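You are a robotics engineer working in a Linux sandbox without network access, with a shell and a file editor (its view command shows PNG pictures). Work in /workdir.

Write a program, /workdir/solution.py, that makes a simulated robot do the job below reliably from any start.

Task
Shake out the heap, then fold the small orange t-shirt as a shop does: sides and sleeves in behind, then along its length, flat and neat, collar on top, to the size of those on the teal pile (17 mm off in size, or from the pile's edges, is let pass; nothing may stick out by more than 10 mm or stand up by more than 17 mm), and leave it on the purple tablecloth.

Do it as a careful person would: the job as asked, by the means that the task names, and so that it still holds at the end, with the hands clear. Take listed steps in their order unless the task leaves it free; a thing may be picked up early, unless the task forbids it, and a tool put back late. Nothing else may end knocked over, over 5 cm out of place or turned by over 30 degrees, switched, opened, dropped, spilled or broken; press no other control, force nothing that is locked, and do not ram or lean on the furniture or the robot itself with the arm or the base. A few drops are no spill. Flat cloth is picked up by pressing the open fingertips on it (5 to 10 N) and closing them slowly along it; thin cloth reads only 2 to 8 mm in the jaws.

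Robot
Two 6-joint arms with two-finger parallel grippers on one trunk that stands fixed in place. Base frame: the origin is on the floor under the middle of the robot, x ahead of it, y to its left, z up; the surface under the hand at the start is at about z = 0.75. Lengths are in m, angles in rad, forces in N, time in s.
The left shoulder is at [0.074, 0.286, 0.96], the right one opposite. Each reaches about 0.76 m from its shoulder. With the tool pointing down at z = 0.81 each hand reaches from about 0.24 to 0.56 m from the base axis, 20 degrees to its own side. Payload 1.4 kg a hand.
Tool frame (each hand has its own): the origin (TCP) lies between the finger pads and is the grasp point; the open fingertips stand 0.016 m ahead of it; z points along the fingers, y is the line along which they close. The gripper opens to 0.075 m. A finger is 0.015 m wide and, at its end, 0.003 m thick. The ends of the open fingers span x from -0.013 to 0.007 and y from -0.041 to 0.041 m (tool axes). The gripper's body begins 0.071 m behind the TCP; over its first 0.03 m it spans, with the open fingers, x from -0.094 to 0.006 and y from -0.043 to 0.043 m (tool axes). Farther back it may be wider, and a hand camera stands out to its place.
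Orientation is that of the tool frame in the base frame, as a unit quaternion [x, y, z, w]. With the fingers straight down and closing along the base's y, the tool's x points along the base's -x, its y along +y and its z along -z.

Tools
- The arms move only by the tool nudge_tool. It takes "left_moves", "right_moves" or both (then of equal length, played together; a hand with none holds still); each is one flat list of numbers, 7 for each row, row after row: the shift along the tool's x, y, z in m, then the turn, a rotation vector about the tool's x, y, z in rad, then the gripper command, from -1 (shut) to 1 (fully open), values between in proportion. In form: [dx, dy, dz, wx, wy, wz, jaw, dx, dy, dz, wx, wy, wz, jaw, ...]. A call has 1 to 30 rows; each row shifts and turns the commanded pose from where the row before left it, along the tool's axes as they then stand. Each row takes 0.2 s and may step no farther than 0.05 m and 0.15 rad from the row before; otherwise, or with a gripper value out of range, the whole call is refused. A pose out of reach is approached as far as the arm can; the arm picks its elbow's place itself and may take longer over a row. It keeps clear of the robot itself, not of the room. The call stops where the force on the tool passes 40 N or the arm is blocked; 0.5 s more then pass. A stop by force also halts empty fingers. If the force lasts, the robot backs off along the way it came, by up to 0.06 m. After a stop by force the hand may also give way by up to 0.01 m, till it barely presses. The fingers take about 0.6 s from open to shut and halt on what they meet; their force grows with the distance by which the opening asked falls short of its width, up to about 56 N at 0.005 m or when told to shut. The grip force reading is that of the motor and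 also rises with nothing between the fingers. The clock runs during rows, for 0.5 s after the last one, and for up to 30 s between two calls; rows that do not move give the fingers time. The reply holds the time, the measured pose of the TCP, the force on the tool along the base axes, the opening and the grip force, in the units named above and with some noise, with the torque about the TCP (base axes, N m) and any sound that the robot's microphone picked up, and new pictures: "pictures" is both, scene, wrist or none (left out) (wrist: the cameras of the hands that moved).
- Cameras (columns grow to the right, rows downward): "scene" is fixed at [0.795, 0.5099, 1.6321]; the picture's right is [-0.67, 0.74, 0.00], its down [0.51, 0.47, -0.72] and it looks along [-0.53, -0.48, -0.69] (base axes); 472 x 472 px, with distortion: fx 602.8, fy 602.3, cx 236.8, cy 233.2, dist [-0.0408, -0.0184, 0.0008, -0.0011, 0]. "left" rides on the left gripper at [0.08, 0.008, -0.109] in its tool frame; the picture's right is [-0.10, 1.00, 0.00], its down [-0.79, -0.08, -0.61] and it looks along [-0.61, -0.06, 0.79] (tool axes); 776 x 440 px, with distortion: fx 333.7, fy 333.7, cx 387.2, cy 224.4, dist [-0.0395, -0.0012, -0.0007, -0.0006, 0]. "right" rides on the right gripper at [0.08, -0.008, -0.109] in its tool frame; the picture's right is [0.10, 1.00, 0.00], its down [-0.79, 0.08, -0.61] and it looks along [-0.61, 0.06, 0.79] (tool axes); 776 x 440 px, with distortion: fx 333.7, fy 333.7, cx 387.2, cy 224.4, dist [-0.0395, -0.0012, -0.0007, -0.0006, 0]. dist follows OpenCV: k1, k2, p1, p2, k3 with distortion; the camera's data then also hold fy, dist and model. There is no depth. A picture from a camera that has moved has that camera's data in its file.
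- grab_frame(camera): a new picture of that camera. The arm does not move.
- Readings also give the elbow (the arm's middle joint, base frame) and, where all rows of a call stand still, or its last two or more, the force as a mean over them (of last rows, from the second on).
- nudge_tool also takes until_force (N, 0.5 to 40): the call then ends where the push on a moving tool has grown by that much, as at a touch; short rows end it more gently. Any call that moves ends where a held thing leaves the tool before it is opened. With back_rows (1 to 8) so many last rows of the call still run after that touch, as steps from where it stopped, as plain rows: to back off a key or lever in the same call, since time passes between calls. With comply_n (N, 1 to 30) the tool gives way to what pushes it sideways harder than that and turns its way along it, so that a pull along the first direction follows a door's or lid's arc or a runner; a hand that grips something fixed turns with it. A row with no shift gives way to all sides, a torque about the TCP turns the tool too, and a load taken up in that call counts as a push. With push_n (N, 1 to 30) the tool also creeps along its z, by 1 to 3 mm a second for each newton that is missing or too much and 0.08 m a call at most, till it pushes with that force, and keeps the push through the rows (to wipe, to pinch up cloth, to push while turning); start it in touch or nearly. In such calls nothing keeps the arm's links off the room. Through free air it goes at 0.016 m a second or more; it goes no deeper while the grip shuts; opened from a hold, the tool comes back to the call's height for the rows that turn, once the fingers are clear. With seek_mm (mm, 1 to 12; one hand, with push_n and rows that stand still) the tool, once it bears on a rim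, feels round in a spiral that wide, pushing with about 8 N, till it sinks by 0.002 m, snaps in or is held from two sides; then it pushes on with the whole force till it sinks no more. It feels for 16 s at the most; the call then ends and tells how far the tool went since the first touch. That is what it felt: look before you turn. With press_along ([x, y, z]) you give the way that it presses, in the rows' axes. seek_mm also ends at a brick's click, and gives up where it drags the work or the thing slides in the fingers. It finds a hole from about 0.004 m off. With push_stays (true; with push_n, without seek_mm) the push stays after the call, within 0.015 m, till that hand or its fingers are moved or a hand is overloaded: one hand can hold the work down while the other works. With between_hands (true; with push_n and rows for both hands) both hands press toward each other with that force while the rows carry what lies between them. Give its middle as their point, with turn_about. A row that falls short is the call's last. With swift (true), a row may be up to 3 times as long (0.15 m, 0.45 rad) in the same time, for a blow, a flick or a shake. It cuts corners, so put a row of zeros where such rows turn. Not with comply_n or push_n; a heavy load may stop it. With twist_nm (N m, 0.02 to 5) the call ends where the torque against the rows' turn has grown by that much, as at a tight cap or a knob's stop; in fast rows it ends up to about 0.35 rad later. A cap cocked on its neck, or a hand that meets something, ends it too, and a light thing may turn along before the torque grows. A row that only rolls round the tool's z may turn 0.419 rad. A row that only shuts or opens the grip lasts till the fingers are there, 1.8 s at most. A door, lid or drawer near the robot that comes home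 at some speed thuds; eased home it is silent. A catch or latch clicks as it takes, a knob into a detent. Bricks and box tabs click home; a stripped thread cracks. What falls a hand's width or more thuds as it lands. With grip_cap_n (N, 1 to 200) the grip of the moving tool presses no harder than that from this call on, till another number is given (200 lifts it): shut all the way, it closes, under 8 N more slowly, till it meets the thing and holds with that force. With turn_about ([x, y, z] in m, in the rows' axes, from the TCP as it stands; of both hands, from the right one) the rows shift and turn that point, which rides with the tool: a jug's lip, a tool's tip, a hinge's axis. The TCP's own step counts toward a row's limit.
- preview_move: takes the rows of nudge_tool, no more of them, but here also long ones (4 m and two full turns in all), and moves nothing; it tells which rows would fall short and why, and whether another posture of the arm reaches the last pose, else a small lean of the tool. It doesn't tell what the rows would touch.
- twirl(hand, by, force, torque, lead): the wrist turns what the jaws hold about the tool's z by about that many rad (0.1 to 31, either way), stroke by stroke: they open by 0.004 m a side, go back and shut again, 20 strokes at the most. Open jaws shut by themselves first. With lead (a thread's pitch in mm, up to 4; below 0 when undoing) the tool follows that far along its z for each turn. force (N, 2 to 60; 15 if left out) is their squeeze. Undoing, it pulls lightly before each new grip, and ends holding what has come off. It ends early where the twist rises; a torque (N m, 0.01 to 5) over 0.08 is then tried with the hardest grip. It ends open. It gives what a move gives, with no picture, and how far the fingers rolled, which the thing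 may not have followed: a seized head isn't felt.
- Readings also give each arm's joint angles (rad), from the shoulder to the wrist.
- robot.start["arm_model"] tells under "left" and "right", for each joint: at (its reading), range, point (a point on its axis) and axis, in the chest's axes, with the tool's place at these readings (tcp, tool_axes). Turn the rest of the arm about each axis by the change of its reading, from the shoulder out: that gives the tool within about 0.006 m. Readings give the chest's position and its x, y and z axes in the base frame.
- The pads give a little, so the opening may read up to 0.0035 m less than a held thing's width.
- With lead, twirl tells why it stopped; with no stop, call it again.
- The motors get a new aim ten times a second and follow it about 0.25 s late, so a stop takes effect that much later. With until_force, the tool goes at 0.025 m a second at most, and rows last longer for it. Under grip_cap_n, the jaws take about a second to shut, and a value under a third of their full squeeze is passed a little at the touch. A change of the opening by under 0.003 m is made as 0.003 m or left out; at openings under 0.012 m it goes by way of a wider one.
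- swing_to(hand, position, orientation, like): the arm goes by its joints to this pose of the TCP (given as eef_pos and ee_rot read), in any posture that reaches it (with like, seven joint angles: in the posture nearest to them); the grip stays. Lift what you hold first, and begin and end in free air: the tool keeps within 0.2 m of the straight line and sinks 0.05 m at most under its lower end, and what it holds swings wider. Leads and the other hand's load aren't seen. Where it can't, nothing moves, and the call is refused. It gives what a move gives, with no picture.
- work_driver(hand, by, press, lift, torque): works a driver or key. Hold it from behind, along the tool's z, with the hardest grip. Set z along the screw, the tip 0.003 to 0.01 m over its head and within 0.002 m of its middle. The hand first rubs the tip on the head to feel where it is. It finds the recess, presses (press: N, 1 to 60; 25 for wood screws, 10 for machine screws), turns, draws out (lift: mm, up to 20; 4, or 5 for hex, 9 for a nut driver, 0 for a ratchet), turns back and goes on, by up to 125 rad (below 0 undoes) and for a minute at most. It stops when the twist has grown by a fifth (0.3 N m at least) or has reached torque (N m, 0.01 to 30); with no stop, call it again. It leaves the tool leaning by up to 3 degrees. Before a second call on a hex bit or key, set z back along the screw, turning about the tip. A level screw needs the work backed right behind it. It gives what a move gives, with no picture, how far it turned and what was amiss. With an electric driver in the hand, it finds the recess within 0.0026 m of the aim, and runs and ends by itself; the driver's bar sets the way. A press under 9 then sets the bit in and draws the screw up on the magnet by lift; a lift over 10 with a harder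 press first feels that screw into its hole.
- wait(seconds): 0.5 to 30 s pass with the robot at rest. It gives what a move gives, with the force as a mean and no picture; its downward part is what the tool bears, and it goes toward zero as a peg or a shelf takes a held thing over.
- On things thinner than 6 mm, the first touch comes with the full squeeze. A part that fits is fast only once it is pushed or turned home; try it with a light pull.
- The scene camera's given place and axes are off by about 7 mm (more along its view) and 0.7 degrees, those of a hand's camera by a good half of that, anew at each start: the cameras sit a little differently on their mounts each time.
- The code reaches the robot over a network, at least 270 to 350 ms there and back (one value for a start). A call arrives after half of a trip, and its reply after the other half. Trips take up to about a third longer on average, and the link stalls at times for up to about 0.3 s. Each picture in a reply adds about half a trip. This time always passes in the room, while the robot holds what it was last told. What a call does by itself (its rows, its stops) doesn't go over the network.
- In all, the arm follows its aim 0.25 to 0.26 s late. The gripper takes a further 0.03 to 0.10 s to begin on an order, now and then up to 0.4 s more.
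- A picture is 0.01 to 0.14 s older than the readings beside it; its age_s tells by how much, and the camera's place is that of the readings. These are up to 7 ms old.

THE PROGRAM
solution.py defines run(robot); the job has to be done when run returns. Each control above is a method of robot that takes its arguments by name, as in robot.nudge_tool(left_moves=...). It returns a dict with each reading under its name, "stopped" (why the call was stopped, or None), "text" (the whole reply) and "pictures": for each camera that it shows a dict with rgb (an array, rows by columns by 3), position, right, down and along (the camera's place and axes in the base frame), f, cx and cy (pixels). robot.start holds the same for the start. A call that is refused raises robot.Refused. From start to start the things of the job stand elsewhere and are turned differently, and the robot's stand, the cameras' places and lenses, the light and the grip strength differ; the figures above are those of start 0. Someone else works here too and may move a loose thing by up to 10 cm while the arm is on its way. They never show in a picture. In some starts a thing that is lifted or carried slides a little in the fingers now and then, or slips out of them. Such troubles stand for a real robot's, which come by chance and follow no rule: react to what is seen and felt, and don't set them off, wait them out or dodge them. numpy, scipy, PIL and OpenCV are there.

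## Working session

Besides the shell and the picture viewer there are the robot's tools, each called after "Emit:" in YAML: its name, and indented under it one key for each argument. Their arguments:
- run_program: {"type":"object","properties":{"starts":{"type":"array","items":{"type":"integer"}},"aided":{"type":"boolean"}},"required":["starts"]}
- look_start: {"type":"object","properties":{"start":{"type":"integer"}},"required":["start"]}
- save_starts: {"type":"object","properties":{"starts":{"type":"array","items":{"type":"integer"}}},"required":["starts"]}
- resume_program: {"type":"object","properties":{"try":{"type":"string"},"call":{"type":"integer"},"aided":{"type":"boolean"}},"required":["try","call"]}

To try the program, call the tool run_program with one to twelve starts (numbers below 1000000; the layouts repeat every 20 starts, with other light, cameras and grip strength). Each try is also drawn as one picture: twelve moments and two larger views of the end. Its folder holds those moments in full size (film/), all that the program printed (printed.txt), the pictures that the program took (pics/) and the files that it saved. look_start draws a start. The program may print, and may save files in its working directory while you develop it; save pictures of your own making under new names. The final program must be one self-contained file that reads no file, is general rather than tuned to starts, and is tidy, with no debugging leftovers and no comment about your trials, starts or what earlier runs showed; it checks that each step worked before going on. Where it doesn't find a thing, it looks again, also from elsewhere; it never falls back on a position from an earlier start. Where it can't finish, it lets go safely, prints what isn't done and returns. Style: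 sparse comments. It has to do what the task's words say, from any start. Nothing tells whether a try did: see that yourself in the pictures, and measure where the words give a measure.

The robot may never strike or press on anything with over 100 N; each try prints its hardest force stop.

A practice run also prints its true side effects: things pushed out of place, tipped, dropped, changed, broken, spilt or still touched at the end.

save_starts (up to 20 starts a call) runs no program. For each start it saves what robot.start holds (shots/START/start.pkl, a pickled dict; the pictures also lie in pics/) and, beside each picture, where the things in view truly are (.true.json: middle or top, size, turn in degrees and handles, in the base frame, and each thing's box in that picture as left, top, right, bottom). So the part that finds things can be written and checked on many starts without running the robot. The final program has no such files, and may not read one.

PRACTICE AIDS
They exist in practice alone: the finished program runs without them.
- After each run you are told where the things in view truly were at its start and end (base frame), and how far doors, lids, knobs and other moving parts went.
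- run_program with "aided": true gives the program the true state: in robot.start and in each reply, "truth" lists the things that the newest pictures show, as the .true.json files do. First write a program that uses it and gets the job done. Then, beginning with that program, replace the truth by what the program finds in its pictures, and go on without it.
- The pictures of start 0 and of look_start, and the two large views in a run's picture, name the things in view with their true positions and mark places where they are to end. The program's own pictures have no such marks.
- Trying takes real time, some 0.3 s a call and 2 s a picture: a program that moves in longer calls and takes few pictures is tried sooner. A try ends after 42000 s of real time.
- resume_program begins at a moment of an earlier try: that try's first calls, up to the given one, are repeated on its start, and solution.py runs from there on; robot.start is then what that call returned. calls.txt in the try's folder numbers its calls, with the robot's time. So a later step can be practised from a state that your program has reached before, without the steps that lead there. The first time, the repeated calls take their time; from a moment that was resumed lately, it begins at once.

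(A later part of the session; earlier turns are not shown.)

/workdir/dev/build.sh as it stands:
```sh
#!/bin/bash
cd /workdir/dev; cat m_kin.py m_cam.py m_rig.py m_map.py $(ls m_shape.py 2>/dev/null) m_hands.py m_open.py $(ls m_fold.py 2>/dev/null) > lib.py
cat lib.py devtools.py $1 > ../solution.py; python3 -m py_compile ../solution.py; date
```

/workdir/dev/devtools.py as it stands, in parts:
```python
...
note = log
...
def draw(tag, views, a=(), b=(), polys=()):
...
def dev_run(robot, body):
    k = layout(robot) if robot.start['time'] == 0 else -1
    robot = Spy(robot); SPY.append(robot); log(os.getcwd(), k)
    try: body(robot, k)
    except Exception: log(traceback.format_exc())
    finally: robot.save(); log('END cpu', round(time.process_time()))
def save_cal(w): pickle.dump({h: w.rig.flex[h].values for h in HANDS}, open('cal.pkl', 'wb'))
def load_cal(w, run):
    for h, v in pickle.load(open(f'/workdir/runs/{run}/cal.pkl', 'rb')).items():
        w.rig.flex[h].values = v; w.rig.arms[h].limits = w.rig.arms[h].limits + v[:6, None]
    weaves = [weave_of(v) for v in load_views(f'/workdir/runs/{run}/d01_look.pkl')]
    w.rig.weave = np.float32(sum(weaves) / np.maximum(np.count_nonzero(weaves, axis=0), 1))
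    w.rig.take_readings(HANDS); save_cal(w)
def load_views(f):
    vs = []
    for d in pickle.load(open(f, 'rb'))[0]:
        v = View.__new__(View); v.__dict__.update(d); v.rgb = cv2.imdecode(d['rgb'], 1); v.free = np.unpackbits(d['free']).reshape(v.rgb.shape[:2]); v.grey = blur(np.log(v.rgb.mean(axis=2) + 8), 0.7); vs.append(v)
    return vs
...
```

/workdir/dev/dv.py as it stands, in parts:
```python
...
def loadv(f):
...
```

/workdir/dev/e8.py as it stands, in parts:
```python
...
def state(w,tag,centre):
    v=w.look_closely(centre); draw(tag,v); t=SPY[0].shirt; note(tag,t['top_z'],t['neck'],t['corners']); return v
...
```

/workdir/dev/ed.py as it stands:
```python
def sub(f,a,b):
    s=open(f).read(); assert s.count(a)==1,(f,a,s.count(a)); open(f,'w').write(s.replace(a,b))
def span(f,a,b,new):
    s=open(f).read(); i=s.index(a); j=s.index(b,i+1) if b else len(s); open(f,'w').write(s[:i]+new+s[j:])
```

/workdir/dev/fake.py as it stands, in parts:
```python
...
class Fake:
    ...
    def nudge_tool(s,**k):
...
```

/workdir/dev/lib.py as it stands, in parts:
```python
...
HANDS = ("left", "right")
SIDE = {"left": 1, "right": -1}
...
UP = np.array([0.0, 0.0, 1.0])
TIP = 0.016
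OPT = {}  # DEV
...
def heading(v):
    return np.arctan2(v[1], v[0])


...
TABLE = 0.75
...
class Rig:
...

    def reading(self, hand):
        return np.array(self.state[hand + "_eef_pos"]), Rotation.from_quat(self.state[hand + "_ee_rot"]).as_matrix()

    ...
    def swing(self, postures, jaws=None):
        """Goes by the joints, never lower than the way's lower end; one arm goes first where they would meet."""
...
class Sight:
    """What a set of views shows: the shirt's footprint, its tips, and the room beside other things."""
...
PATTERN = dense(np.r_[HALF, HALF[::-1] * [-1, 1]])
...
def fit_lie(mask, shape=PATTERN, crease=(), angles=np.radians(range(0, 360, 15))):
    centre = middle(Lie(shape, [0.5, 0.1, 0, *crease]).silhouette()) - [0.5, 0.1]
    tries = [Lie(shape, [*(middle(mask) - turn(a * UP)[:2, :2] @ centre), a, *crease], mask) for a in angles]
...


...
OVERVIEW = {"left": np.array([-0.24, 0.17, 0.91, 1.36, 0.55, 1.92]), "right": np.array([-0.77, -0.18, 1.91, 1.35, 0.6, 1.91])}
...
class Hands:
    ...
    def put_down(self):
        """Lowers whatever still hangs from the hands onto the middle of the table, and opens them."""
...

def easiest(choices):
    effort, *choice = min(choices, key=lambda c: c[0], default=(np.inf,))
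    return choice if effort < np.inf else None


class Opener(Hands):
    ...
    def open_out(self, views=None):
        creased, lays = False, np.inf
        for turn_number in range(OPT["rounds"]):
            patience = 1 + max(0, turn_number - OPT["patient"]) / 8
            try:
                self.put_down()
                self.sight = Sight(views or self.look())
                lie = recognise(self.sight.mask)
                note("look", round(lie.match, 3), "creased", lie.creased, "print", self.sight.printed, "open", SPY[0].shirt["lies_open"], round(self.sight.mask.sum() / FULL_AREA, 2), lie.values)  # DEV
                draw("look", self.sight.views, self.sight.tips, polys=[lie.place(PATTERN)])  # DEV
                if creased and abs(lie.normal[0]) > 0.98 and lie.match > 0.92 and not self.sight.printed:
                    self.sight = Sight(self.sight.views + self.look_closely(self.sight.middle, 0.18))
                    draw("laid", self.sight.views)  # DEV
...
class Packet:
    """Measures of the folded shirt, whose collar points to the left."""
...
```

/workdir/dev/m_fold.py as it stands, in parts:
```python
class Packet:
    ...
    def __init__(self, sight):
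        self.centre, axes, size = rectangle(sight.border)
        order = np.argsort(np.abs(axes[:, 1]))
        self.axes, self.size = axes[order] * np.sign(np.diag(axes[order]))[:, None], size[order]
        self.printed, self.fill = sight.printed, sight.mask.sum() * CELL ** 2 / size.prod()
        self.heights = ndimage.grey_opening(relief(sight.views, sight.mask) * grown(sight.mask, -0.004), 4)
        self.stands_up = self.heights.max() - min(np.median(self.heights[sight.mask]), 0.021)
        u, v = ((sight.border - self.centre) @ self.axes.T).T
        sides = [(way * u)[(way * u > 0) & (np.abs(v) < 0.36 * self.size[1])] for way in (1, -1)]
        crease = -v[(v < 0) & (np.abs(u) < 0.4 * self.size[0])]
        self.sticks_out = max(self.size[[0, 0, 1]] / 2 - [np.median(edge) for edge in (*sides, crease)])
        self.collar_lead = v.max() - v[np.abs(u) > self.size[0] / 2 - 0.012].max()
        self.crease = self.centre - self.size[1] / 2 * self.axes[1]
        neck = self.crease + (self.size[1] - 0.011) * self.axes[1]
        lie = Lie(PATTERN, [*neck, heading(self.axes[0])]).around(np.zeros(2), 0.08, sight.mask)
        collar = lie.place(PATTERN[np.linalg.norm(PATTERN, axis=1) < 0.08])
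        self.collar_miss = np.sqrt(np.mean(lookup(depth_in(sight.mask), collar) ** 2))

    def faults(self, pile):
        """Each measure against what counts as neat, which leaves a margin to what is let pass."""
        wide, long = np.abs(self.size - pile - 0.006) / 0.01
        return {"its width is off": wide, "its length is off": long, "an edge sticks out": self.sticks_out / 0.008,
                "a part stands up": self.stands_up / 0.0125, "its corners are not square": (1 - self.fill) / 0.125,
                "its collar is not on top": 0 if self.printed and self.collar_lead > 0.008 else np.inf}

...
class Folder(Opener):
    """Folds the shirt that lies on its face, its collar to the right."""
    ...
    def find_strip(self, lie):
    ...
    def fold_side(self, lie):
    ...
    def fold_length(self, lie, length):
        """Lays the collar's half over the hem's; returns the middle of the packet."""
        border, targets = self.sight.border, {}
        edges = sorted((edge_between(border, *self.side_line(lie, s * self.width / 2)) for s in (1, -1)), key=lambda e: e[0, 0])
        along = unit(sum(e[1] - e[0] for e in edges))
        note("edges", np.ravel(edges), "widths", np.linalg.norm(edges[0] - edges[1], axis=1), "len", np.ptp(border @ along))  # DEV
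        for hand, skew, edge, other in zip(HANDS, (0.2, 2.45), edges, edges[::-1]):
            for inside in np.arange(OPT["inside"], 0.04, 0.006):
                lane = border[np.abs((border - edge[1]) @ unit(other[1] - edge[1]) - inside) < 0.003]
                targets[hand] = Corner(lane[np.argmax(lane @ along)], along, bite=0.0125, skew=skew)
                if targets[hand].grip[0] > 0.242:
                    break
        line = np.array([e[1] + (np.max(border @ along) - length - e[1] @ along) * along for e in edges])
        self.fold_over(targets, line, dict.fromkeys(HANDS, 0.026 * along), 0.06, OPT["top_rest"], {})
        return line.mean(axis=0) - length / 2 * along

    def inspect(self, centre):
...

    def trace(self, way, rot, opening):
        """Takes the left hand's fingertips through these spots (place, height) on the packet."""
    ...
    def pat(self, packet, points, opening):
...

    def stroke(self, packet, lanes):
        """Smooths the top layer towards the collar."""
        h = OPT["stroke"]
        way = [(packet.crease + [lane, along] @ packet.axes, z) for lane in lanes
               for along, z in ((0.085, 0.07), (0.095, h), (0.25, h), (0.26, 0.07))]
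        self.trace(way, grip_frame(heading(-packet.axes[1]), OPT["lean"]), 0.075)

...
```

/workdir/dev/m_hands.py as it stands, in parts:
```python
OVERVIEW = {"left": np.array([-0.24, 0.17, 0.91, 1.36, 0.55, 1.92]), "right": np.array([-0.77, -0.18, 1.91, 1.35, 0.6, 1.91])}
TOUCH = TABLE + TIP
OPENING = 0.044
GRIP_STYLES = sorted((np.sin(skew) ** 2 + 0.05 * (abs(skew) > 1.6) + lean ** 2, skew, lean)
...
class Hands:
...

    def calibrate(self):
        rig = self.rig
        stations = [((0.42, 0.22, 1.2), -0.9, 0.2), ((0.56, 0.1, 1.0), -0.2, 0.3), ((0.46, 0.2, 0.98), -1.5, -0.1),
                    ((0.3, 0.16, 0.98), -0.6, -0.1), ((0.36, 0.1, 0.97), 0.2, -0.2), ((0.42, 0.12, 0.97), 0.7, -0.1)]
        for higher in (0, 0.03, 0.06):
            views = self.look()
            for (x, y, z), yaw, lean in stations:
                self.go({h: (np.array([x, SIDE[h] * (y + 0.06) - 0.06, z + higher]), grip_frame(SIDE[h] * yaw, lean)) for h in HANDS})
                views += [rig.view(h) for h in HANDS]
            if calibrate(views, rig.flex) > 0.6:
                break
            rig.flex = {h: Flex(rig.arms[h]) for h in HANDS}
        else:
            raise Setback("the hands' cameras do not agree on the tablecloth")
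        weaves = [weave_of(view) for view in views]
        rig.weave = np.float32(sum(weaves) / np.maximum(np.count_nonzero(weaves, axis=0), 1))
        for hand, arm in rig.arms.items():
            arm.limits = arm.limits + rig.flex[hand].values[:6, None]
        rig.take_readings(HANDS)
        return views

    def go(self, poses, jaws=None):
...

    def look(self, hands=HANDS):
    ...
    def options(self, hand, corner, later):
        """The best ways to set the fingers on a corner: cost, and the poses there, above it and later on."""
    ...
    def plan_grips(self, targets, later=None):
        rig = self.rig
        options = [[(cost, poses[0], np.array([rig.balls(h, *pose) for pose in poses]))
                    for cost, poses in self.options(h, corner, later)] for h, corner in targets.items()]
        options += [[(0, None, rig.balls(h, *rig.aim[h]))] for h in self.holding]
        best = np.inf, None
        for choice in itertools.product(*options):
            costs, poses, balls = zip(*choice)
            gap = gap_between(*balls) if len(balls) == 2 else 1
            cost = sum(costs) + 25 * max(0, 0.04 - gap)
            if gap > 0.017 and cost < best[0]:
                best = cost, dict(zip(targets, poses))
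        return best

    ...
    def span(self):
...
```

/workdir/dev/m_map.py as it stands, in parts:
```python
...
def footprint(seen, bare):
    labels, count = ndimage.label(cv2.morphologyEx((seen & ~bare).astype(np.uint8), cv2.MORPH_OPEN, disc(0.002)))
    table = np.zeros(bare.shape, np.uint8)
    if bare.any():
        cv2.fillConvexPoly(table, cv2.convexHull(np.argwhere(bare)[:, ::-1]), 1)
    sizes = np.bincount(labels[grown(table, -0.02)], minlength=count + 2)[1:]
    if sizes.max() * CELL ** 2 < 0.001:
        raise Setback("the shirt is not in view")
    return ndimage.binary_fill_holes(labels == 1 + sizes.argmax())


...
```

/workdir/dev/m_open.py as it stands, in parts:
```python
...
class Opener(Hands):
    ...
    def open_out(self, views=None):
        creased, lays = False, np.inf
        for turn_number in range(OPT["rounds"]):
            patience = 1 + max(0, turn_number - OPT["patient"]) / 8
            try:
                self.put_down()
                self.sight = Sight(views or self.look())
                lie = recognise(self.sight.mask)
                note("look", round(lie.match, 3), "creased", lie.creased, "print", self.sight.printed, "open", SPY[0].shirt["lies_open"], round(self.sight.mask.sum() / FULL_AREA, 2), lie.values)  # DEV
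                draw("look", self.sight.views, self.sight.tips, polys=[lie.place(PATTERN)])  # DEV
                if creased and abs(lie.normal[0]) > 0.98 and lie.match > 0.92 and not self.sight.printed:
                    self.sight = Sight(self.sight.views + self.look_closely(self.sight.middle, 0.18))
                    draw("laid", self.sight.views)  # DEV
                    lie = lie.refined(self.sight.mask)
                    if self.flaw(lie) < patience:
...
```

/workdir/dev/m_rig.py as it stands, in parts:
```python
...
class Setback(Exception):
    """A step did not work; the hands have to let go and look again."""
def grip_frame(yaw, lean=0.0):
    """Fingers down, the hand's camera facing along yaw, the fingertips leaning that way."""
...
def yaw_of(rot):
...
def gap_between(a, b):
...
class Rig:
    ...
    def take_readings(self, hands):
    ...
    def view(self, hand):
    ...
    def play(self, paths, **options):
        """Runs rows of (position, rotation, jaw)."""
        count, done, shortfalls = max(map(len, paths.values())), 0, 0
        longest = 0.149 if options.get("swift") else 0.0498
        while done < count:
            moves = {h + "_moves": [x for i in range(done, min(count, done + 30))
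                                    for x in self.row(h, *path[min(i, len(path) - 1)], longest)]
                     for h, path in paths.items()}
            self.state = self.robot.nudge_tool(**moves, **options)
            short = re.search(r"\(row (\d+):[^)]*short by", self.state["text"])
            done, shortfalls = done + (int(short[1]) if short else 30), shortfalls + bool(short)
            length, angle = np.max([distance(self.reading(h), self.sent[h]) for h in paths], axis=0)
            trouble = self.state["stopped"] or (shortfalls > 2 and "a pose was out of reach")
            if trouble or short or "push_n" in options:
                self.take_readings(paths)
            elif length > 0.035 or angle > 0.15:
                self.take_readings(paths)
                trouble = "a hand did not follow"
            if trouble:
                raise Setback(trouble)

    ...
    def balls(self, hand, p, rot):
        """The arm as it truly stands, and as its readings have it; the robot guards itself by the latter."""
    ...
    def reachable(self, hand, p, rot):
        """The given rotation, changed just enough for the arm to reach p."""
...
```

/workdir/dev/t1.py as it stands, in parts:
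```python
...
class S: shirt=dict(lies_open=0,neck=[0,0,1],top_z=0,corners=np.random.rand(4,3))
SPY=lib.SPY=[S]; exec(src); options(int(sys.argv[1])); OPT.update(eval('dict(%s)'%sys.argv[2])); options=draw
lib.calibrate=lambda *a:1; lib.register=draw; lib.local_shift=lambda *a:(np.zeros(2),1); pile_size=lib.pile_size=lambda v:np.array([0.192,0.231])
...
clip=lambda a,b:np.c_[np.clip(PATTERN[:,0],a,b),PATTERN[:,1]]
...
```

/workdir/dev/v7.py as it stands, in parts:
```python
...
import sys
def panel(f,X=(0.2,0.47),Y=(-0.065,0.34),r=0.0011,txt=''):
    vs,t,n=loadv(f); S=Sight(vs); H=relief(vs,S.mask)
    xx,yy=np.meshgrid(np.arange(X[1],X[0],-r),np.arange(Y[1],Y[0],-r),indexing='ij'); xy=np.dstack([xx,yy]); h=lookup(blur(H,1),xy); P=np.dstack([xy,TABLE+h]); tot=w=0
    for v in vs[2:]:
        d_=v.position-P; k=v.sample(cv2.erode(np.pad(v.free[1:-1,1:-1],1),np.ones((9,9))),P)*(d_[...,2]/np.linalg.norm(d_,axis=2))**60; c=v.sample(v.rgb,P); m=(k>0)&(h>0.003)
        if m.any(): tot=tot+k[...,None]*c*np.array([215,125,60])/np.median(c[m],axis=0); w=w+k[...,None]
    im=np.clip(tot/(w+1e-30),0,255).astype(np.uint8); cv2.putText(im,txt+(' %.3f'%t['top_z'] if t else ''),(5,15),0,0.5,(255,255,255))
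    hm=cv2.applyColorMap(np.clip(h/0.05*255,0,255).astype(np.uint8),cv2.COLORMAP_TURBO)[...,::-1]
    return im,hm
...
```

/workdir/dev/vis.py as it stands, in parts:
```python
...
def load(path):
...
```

```bash
cd /workdir/dev; cat > /tmp/e.py <<'EOF'
from ed import *
sub('m_fold.py','dict.fromkeys(HANDS, 0.026 * along)','dict.fromkeys(HANDS, OPT["beyond"] * along)')
EOF
PYTHONPATH=. python3 /tmp/e.py
cat > e12.py <<'EOF'
def body(robot,k):
    OPT.update(rounds=16, patient=6, open=0.029, droop=0.09, spare=0.026, top_rest=0.038, inward=0.3, inside=0.015, stroke=0.033, lean=-0.26, beyond=0.014)
    w=Folder(robot); load_cal(w,'017_start24'); w.width=0.178
    w.sight=Sight(load_views('/workdir/runs/017_start24/d08_fold.pkl'))
    shape = np.c_[np.clip(PATTERN[:, 0], -w.width / 2, w.width / 2), PATTERN[:, 1]]
    lie = fit_lie(w.sight.mask, shape, angles=np.pi + np.linspace(-0.6, 0.6, 9))
    p=w.inspect(w.fold_length(lie,0.2285))
    w.pat(p, [p.crease + [s, 0.025] @ p.axes for s in (-0.013, 0.013, -0.04, 0.04)], 0.075); p=w.inspect(p.centre)
    w.stroke(p,[0]); p=w.inspect(p.centre)
def run(robot): dev_run(robot,body)
EOF
./build.sh e12.py
```

```text
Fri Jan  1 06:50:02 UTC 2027
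```

Emit:
resume_program:
  try: "017_start24"
  call: 128
  aided: true

```text
start 24: the program ran to its end; ended at 310 s after 0 calls; force stops 0; side effects: none; picture: runs/019_start24/film.png
truly, at the start (base frame, m): purple tablecloth top [0.48, -0.14, 0.75], turned -90.0 degrees; small orange t-shirt middle [0.375, 0.148, 0.784], its own corners (two of the hem, then the upper outer ends) [[0.305, 0.14, 0.752], [0.363, 0.151, 0.751], [0.409, 0.051, 0.751], [0.323, 0.224, 0.751]], the middle of its top edge [0.463, 0.126, 0.752], 19% lying open
truly, at the end (base frame, m): purple tablecloth top [0.48, -0.14, 0.75], turned -90.0 degrees; small orange t-shirt middle [0.314, -0.078, 0.758], its own corners (two of the hem, then the upper outer ends) [[0.289, 0.152, 0.758], [0.341, 0.138, 0.766], [0.26, -0.203, 0.774], [0.364, -0.188, 0.761]], the middle of its top edge [0.328, -0.274, 0.752], 49% lying open
```

```bash
cd /workdir/dev; grep -E '^packet|hover|SETBACK|Error|Setback|widths' ../runs/019_start24/log.txt; sed -i 's/Y=(-0.065,0.34),r=0.0011/Y=(-0.065,0.26),r=0.0011/' v7.py; python3 v7.py 4 h '019_start24/d*_packet'
```

```text
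edges [ 0.231  0.15   0.243 -0.24   0.399  0.157  0.41  -0.233] widths [0.168 0.167] len 0.4395637701673026
    raise Setback("the shirt is out of reach")
<run_path>.Setback: the shirt is out of reachTraceback (most recent call last):
  File "/workdir/dev/v7.py", line 17, in <module>
    tile(ims,int(sys.argv[1]),A,1)
    ~~~~^^^^^^^^^^^^^^^^^^^^^^^^^^
  File "/workdir/dev/vis.py", line 21, in tile
    h=max(i.shape[0] for i in ims);w=max(i.shape[1] for i in ims); m=(len(ims)+n-1)//n
ValueError: max() iterable argument is empty
```

View /workdir/pics/a.png

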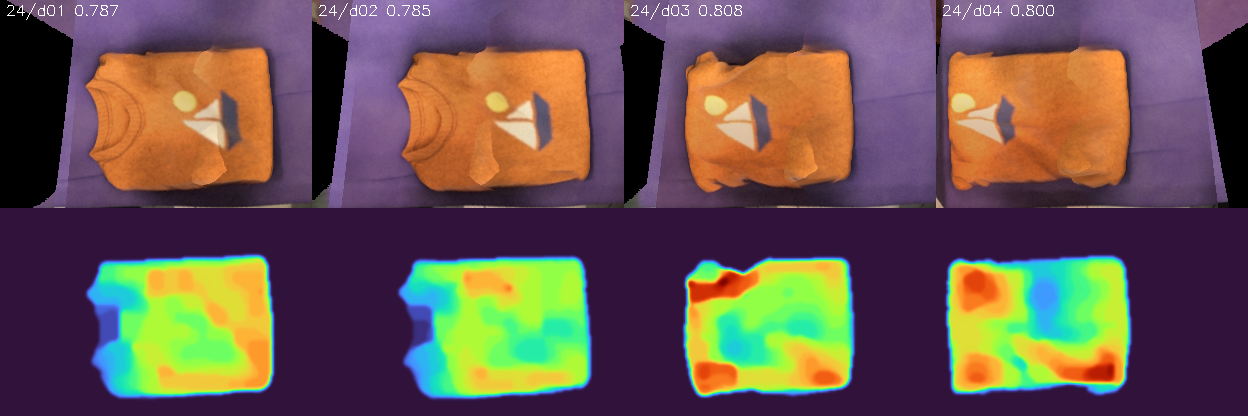

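```bash
cd /workdir/dev; sed -i 's/if gap > 0.017 and/if gap > OPT.get("gap", 0.017) and/' m_hands.py; sed -i 's/beyond=0.014/beyond=0.014, gap=0.005/' e12.py; ./build.sh e12.py
```

```text
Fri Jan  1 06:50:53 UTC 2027
```

Emit:
resume_program:
  try: "017_start24"
  call: 128
  aided: true

```text
start 24: the program ran to its end; ended at 437 s after 48 calls; force stops 0; side effects: none; picture: runs/020_start24/film.png
truly, at the start (base frame, m): purple tablecloth top [0.48, -0.14, 0.75], turned -90.0 degrees; small orange t-shirt middle [0.375, 0.148, 0.784], its own corners (two of the hem, then the upper outer ends) [[0.305, 0.14, 0.752], [0.363, 0.151, 0.751], [0.409, 0.051, 0.751], [0.323, 0.224, 0.751]], the middle of its top edge [0.463, 0.126, 0.752], 19% lying open
truly, at the end (base frame, m): purple tablecloth top [0.48, -0.14, 0.75], turned -90.0 degrees; small orange t-shirt middle [0.317, 0.075, 0.763], its own corners (two of the hem, then the upper outer ends) [[0.286, 0.148, 0.756], [0.342, 0.142, 0.76], [0.292, 0.085, 0.759], [0.369, 0.119, 0.765]], the middle of its top edge [0.321, 0.19, 0.752], 27% lying open
```

```bash
cd /workdir/dev; grep -E '^packet|hover|SETBACK|Error|Setback|widths' ../runs/020_start24/log.txt; python3 v7.py 4 h '020_start24/d*_packet'
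```

```text
edges [ 0.231  0.15   0.243 -0.24   0.399  0.157  0.41  -0.233] widths [0.168 0.167] len 0.4395637701673026
  hover left [ 0.26  -0.248] [-0.004 -0.012] 0.87 yaw -77 out -88 lean 38
  hover right [ 0.394 -0.26 ] [0. 0.] 0.96 yaw 42 out -88 lean 0
  widths [0.0022, 0.0024]
packet [0.181 0.235] out 0.003 lead 0.018 col 0.0030 fill 0.901 up 0.015 med 0.028 0.788 0.752
packet [0.181 0.239] out 0.003 lead 0.016 col 0.0031 fill 0.899 up 0.015 med 0.024 0.787 0.752
packet [0.181 0.239] out 0.003 lead 0.016 col 0.0030 fill 0.902 up 0.013 med 0.024 0.785 0.752
```

View /workdir/pics/a.png

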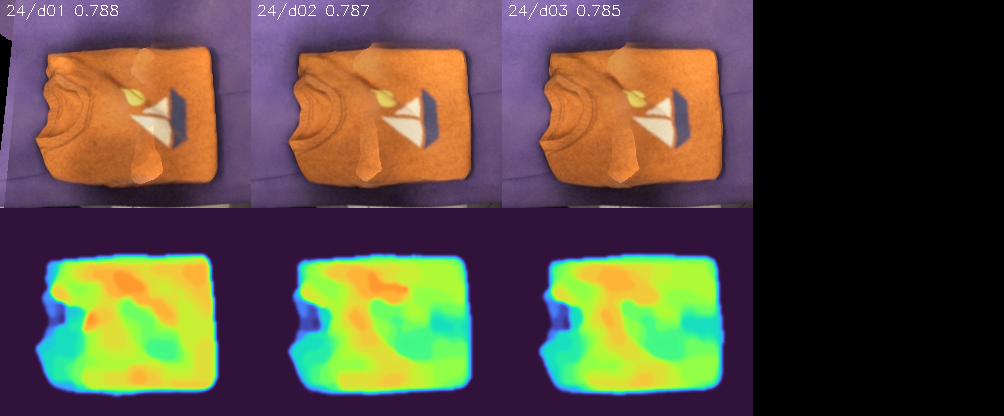

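```bash
cd /workdir/dev; cat > e13.py <<'EOF'
def body(robot,k):
    OPT.update(stroke=0.032, lean=-0.26)
    w=Folder(robot); load_cal(w,'017_start24'); w.width=0.178
    w.sight=Sight(load_views('/workdir/runs/017_start24/d10_packet.pkl')); p=Packet(w.sight)
    w.stroke(p,[0]); p=w.inspect(p.centre)
    w.stroke(p,[0.03,-0.03]); p=w.inspect(p.centre)
def run(robot): dev_run(robot,body)
EOF
./build.sh e13.py
```

```text
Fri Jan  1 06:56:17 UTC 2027
```

Emit:
resume_program:
  try: "017_start24"
  call: 163
  aided: true

```text
start 24: the program ran to its end; ended at 484 s after 27 calls; force stops 0; side effects: none; picture: runs/021_start24/film.png
truly, at the start (base frame, m): purple tablecloth top [0.48, -0.14, 0.75], turned -90.0 degrees; small orange t-shirt middle [0.375, 0.148, 0.784], its own corners (two of the hem, then the upper outer ends) [[0.305, 0.14, 0.752], [0.363, 0.151, 0.751], [0.409, 0.051, 0.751], [0.323, 0.224, 0.751]], the middle of its top edge [0.463, 0.126, 0.752], 19% lying open
truly, at the end (base frame, m): purple tablecloth top [0.48, -0.14, 0.75], turned -90.0 degrees; small orange t-shirt middle [0.312, 0.067, 0.764], its own corners (two of the hem, then the upper outer ends) [[0.287, 0.148, 0.757], [0.339, 0.14, 0.759], [0.281, 0.04, 0.761], [0.359, 0.109, 0.763]], the middle of its top edge [0.327, 0.188, 0.752], 27% lying open
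```

```bash
cd /workdir/dev; grep -E '^packet|hover|SETBACK|Error|Setback|widths' ../runs/021_start24/log.txt; python3 v7.py 4 h '017_start24/d10_packet' '021_start24/d*_packet'
```

```text
packet [0.183 0.233] out 0.003 lead 0.034 col 0.0058 fill 0.894 up 0.017 med 0.028 0.788 0.752
packet [0.184 0.237] out 0.004 lead 0.034 col 0.0051 fill 0.885 up 0.013 med 0.026 0.786 0.752
```

View /workdir/pics/a.png

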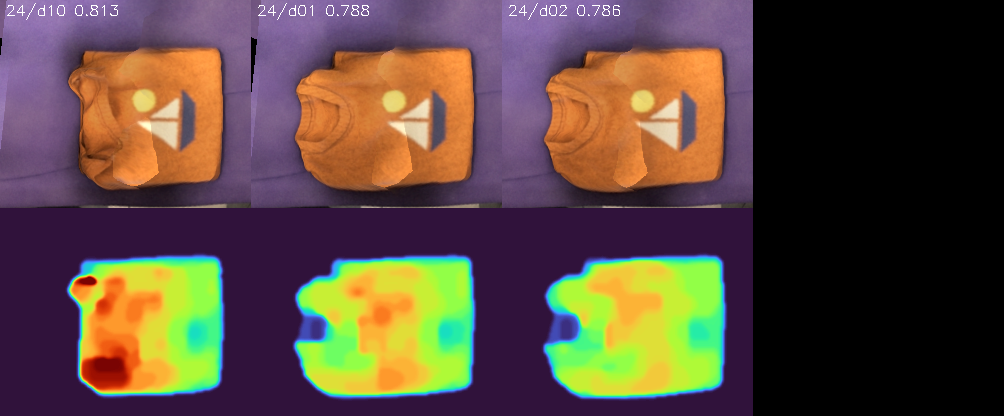

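```bash
cd /workdir/dev; cat > /tmp/e.py <<'EOF'
from ed import *
sub('m_map.py','raise Setback("the shirt is not in view")','raise Setback("no cloth of the colour sought is in view")')
sub('m_rig.py','''            self.state = self.robot.nudge_tool(**moves, **options)
''','''            try:
                self.state = self.robot.nudge_tool(**moves, **options)
            except self.robot.Refused as refusal:
                self.take_readings(paths)
                raise Setback(f"a move was refused: {refusal}") from refusal
''')
span('m_hands.py','    def calibrate(','            if calibrate(views','''    def tour(self, higher=0.0):
        """Views of the whole table from many postures."""
        views = self.look()
        for (x, y, z), yaw, lean in STATIONS:
            self.go({h: (np.array([x, SIDE[h] * (y + 0.06) - 0.06, z + higher]), grip_frame(SIDE[h] * yaw, lean)) for h in HANDS})
            views += [self.rig.view(h) for h in HANDS]
        return views

    def search(self, find, views):
        try:
            return find(views)
        except Setback:
            return find(self.tour(0.04))

    def calibrate(self):
        rig = self.rig
        for higher in (0, 0.03, 0.06):
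            views = self.tour(higher)
''')
sub('m_hands.py','''TOUCH = TABLE + TIP
''','''STATIONS = [((0.42, 0.22, 1.2), -0.9, 0.2), ((0.56, 0.1, 1.0), -0.2, 0.3), ((0.46, 0.2, 0.98), -1.5, -0.1),
            ((0.3, 0.16, 0.98), -0.6, -0.1), ((0.36, 0.1, 0.97), 0.2, -0.2), ((0.42, 0.12, 0.97), 0.7, -0.1)]
TOUCH = TABLE + TIP
''')
sub('m_open.py','self.sight = Sight(views or self.look())','self.sight = self.search(Sight, views or self.look())')
sub('m_fold.py','np.abs(self.size - pile - 0.006) / 0.01','np.abs(self.size - pile - [0.008, 0.005]) / [0.012, 0.011]')
sub('m_fold.py','''0 if self.printed and self.collar_lead > 0.008 else np.inf}''','''self.collar_miss / 0.004 if self.printed else np.inf}''')
sub('m_fold.py','''        self.collar_lead = v.max() - v[np.abs(u) > self.size[0] / 2 - 0.012].max()
''','''        self.collar_lead = v.max() - v[np.abs(u) > self.size[0] / 2 - 0.012].max()  # DEV
''')
span('m_fold.py','    def stroke(',None,'''    def stroke(self, packet):
        """Brushes a turned-back collar forward, just clear of the top layer, which would be dragged along."""
        height = np.clip(packet.level + 0.004, 0.029, 0.035)
        way = [(packet.crease + [lane, along] @ packet.axes, z) for lane in (0, 0.03, -0.03)
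               for along, z in ((0.085, 0.07), (0.095, height), (0.25, height), (0.26, 0.07))]
        self.trace(way, grip_frame(heading(-packet.axes[1]), -0.26), 0.075)

    def flatten(self, packet, length):
        self.pat(packet, [packet.crease + [s, 0.025] @ packet.axes for s in (-0.013, 0.013, -0.04, 0.04)], 0.075)
        packet = self.inspect(packet.centre)
        for may_stroke in (True, False, True, False, False):
            humps = packet.humps(0.027)
            if may_stroke and humps and (packet.size[1] < length - 0.004 or packet.collar_miss > 0.0036):
                note("stroke")  # DEV
                self.stroke(packet)
            elif humps and packet.stands_up > 0.0105:
                self.pat(packet, humps, 0.018)
            else:
                break
            packet = self.inspect(packet.centre)
        return packet

    def fold(self, pile, views):
        self.width = pile[0] - OPT["less"]
        lie = self.open_out(views)
        self.fold_side(lie)
        centre = self.fold_length(self.find_strip(lie), pile[1])
        return self.flatten(self.inspect(centre), pile[1])
''')
sub('m_fold.py','''        self.stands_up = self.heights.max() - min(np.median(self.heights[sight.mask]), 0.021)
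''','''        self.level = np.median(self.heights[sight.mask])
        self.stands_up = self.heights.max() - min(self.level, 0.021)
''')
EOF
PYTHONPATH=. python3 /tmp/e.py; ./build.sh e13.py
cat > t_r7.py <<'EOF'
from fake import *
from dv import *
import sys,re
lib.note=lambda *a:None
class Stop(Exception): pass
for f in sorted(glob.glob(f'/workdir/runs/{sys.argv[1]}_start*/d*_fold.pkl')):
    d=f.rsplit('/',1)[0]; k=int(d.split('start')[1]); w=Folder(Fake(k%20,False)); w.width=0.178
    for h,v in pickle.load(open(d+'/cal.pkl','rb')).items(): w.rig.flex[h].values=v; w.rig.arms[h].limits=w.rig.arms[h].limits+v[:6,None]
    w.sight=Sight(loadv(f)[0]); shape=np.c_[np.clip(PATTERN[:,0],-w.width/2,w.width/2),PATTERN[:,1]]; lie=fit_lie(w.sight.mask,shape,angles=np.pi+np.linspace(-.6,.6,9))
    print(d[-11:],'%.3f'%lie.match,end=' ')
    def take(t,later,opening):
        c,p=w.plan_grips(t,later); print('| %.3f %.3f'%(t['left'].grip[0],t['right'].grip[0]-t['left'].grip[0]),end=' ')
        if p:
            B=[np.array([w.rig.balls(h,q,w.rig.reachable(h,q,r)) for q,r in [p[h],(p[h][0]+0.08*UP,p[h][1])]+later(h,*p[h])]) for h in HANDS]
            print('c%.2f'%c,*['%d/%d'%(np.degrees(yaw_of(p[h][1])),np.degrees(np.arcsin(-p[h][1][2,0]))) for h in HANDS],'gap %.3f %.3f'%(gap_between(B[0][:,0],B[1][:,0]),gap_between(B[0][:,1],B[1][:,1])),end=' ')
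        else: print('NONE',[len(w.options(h,t[h],later)) for h in HANDS],end=' ')
        raise Stop
    w.take=take
    for inward in (0.15,0):
        OPT.update(open=0.029,top_rest=0.038,inward=inward,inside=0.010,beyond=0.014)
        try: w.fold_length(lie,0.2285)
        except Stop: pass
        except Setback as e: print(e,end='')
    print()
EOF
python3 t_r7.py '01[67]' | sed 's/0\././g'
```

```text
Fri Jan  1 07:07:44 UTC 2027
016_start10 .964 | .244 .160 c.81 -87/37 41/10 gap .032 .031 | .244 .160 c.67 -87/37 41/10 gap .038 .037 
016_start11 .940 | .249 .168 c.72 -86/38 42/0 gap .039 .036 | .249 .168 c.65 -86/38 42/0 gap .039 .040 
016_start13 .955 | .247 .164 c.86 -85/37 42/0 gap .034 .031 | .247 .164 c.93 -95/38 42/0 gap .035 .032 
016_start14 .932 | .250 .174 c.54 -77/32 51/20 gap .039 .037 | .250 .174 c.50 -77/32 51/20 gap .041 .039 
/016_start2 .974 | .253 .156 c.88 -76/37 42/0 gap .029 .034 | .253 .156 c.85 -86/38 42/0 gap .032 .040 
/016_start3 .955 | .246 .168 c.78 -77/38 41/0 gap .035 .034 | .246 .168 c.77 -87/38 41/0 gap .045 .036 
/016_start4 .931 | .246 .172 c.47 -86/33 52/10 gap .038 .042 | .246 .172 c.45 -86/33 52/10 gap .040 .042 
/016_start5 .929 | .261 .174 c.57 -84/38 54/10 gap .044 .041 | .261 .174 c.61 -84/38 44/10 gap .040 .042 
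/016_start7 .959 | .257 .164 c.64 -75/38 52/9 gap .039 .036 | .257 .164 c.70 -85/38 42/0 gap .042 .039 
/016_start8 .964 | .250 .156 c1.09 -77/38 51/9 gap .028 .018 | .250 .156 c.96 -77/38 51/0 gap .036 .025 
/016_start8 .961 | .256 .160 c.71 -76/38 52/9 gap .043 .033 | .256 .160 c.58 -76/38 52/9 gap .048 .038 
/016_start9 .950 | .242 .148 c.77 -79/38 49/10 gap .031 .039 | .242 .148 c.60 -79/38 49/10 gap .037 .044 
/016_start9 .960 | .246 .158 c.58 -77/38 51/10 gap .038 .045 | .246 .158 c.53 -77/38 51/10 gap .044 .045 
/017_start0 .966 | .248 .152 c.77 -78/38 50/0 gap .039 .031 | .248 .152 c.63 -78/38 50/10 gap .044 .035 
/017_start0 .964 | .242 .152 c1.01 -79/37 49/0 gap .032 .023 | .242 .152 c.87 -79/37 49/0 gap .037 .028 
/017_start1 .964 | .255 .152 c.88 -85/38 53/10 gap .031 .026 | .255 .152 c.75 -85/38 53/10 gap .037 .032 
017_start12 .899 | .256 .138 c1.28 -78/37 40/-10 gap .019 .021 | .256 .138 c1.07 -78/37 50/10 gap .021 .019 
017_start15 .924 | .250 .140 c.94 -77/38 50/0 gap .025 .031 | .250 .140 c.80 -77/38 50/0 gap .031 .037 
017_start15 .964 | .256 .148 c.96 -77/38 51/0 gap .025 .031 | .256 .148 c.83 -77/38 51/10 gap .028 .035 
017_start16 .971 | .260 .158 c1.05 -76/38 51/9 gap .030 .020 | .260 .158 c.91 -76/38 51/9 gap .036 .025 
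017_start17 .931 | .262 .150 c1.04 -77/38 51/10 gap .027 .020 | .262 .150 c.90 -77/38 51/10 gap .032 .026 
017_start17 .855 | .254 .138 NONE [9, 30] | .254 .138 NONE [9, 30] 
017_start18 .819 an edge of the shirt is not where it should bean edge of the shirt is not where it should be
017_start18 .955 | .252 .154 c1.13 -76/38 42/0 gap .026 .019 | .252 .154 c1.15 -86/37 42/0 gap .030 .020 
017_start19 .966 | .252 .162 c.53 -76/38 51/10 gap .042 .041 | .252 .162 c.55 -76/38 51/10 gap .042 .041 
017_start23 .948 | .264 .150 c.97 -76/38 42/0 gap .029 .027 | .264 .150 c.88 -76/38 42/0 gap .033 .030 
017_start24 .931 | .256 .144 c1.01 -76/38 52/0 gap .023 .036 | .256 .144 c.86 -76/38 52/0 gap .029 .040 
017_start26 .934 | .258 .144 NONE [11, 30] | .258 .144 c1.26 -78/38 40/-10 gap .028 .021 
017_start34 .933 | .254 .166 c.63 -79/38 49/10 gap .038 .036 | .254 .166 c.58 -79/38 49/20 gap .043 .041 
017_start34 .931 | .254 .154 c.89 -79/38 49/10 gap .029 .025 | .254 .154 c.75 -79/38 49/10 gap .034 .031 
```

```bash
cd /workdir/dev; cat > m_main.py <<'EOF'


def fold_neatly(folder):
    """Folds the shirt, and starts over while the result is not neat; returns what is wrong in the end."""
    views = folder.calibrate()
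    pile = folder.search(pile_size, views)
    save_cal(folder); note("pile", *pile)  # DEV
    for attempt in range(12):
        options(attempt); note("OPT", OPT)  # DEV
        try:
            faults = folder.fold(pile, views).faults(pile)
            note("faults", np.array(list(faults.values()))); draw("final", folder.sight.views)  # DEV
        except Setback as setback:
            note("SETBACK outer", setback)  # DEV
            faults = {f"it is not folded, because {setback}": np.inf}
        late = folder.rig.clock() > LAST_START
        wrong = [name for name, size in faults.items() if size > (1.25 if late else min(1 + 0.05 * attempt, 1.15))]
        if late or not wrong:
            break
        views = None
    return wrong


def run(robot):
    folder = Folder(robot)
    try:
        wrong = fold_neatly(folder)
    except Setback as setback:
        wrong = [f"it is not folded, because {setback}"]
    finally:
        clear = folder.withdraw()
    if not clear:
        wrong.append("the hands are not clear of it")
    print("The shirt is not done: " + "; ".join(wrong) if wrong else "The shirt is folded.")
EOF
cat > /tmp/e.py <<'EOF'
from ed import *
sub('m_rig.py','''    def reading(self, hand):
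''','''    def clock(self):
        return self.state["time"]

    def reading(self, hand):
''')
open('m_hands.py','a').write('''
    def withdraw(self):
        """Lets go and takes the hands away from the table; tells whether that worked."""
        for _ in range(3):
            try:
                self.put_down()
                self.rig.swing(OVERVIEW)
                return True
            except Setback:
                continue
        return False
''')
sub('m_open.py','''        for turn_number in range(OPT["rounds"]):
            patience = 1 + max(0, turn_number - OPT["patient"]) / 8
''','''        for patience in np.clip(np.linspace(0.5, 2.3, 30), 1, 1.6):
            if self.rig.clock() > LAST_OPENING:
                break
''')
sub('m_open.py','''

def easiest(''','''LAST_START, LAST_OPENING = 2800, 4000


def easiest(''')
sub('m_hands.py','OPT.get("gap", 0.017)','0.017')
EOF
PYTHONPATH=. python3 /tmp/e.py
sed -i 's/ > lib.py/ m_main.py > lib.py/' build.sh
cat > e14.py <<'EOF'
LAST_START, LAST_OPENING = 760, 1060
K=[0]
def options(attempt=0):
    i=[2,5,7,8,9,10,11,13,0,1,12,15,K[0]].index(K[0])+attempt
    OPT.update(open=0.029, droop=0.09, spare=[0.024,0.030][i%2], top_rest=0.038, inward=[0.15,0.0][i//2%2], inside=0.010, beyond=0.014, less=0.006)
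_run=run
def body(robot,k): K[0]=k; _run(robot)
def run(robot): dev_run(robot,body)
EOF
./build.sh e14.py
sed -i 's/options=draw$/options=lib.options=lib.save_cal=draw/' t1.py
E=e14.py python3 t1.py 4 "" 2>&1 | tail -22 | cut -c1-160
```

```text
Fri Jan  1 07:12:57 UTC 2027
Traceback (most recent call last):
  File "/workdir/dev/t1.py", line 21, in <module>
    body(Fake(verbose=len(sys.argv)>3),0)
    ~~~~^^^^^^^^^^^^^^^^^^^^^^^^^^^^^^^^^
  File "<string>", line 7, in body
  File "/workdir/dev/lib.py", line 1337, in run
    wrong = fold_neatly(folder)
  File "/workdir/dev/lib.py", line 1321, in fold_neatly
    faults = folder.fold(pile, views).faults(pile)
             ~~~~~~~~~~~^^^^^^^^^^^^^
  File "/workdir/dev/lib.py", line 1307, in fold
    lie = self.open_out(views)
  File "/workdir/dev/lib.py", line 1142, in open_out
    self.shake_out([lie.free_corner(SLEEVE * [s, 1], self.sight.tips) for s in (1, -1) if lie.match > 0.78])
    ~~~~~~~~~~~~~~^^^^^^^^^^^^^^^^^^^^^^^^^^^^^^^^^^^^^^^^^^^^^^^^^^^^^^^^^^^^^^^^^^^^^^^^^^^^^^^^^^^^^^^^^^
  File "/workdir/dev/lib.py", line 1016, in shake_out
    self.sight, along = Sight(self.look([other])), unit(np.subtract(top, end))
                        ~~~~~^^^^^^^^^^^^^^^^^^^^
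  File "/workdir/dev/t1.py", line 18, in __init__
    s.views=views; s.mask=M.pop(0); s.tips,s.middle,s.border=corners(s.mask),middle(s.mask),outline(s.mask); s.room=np.ones(s.mask.shape); s.printed=s.mask is W
                          ~~~~~^^^
IndexError: pop from empty list
```

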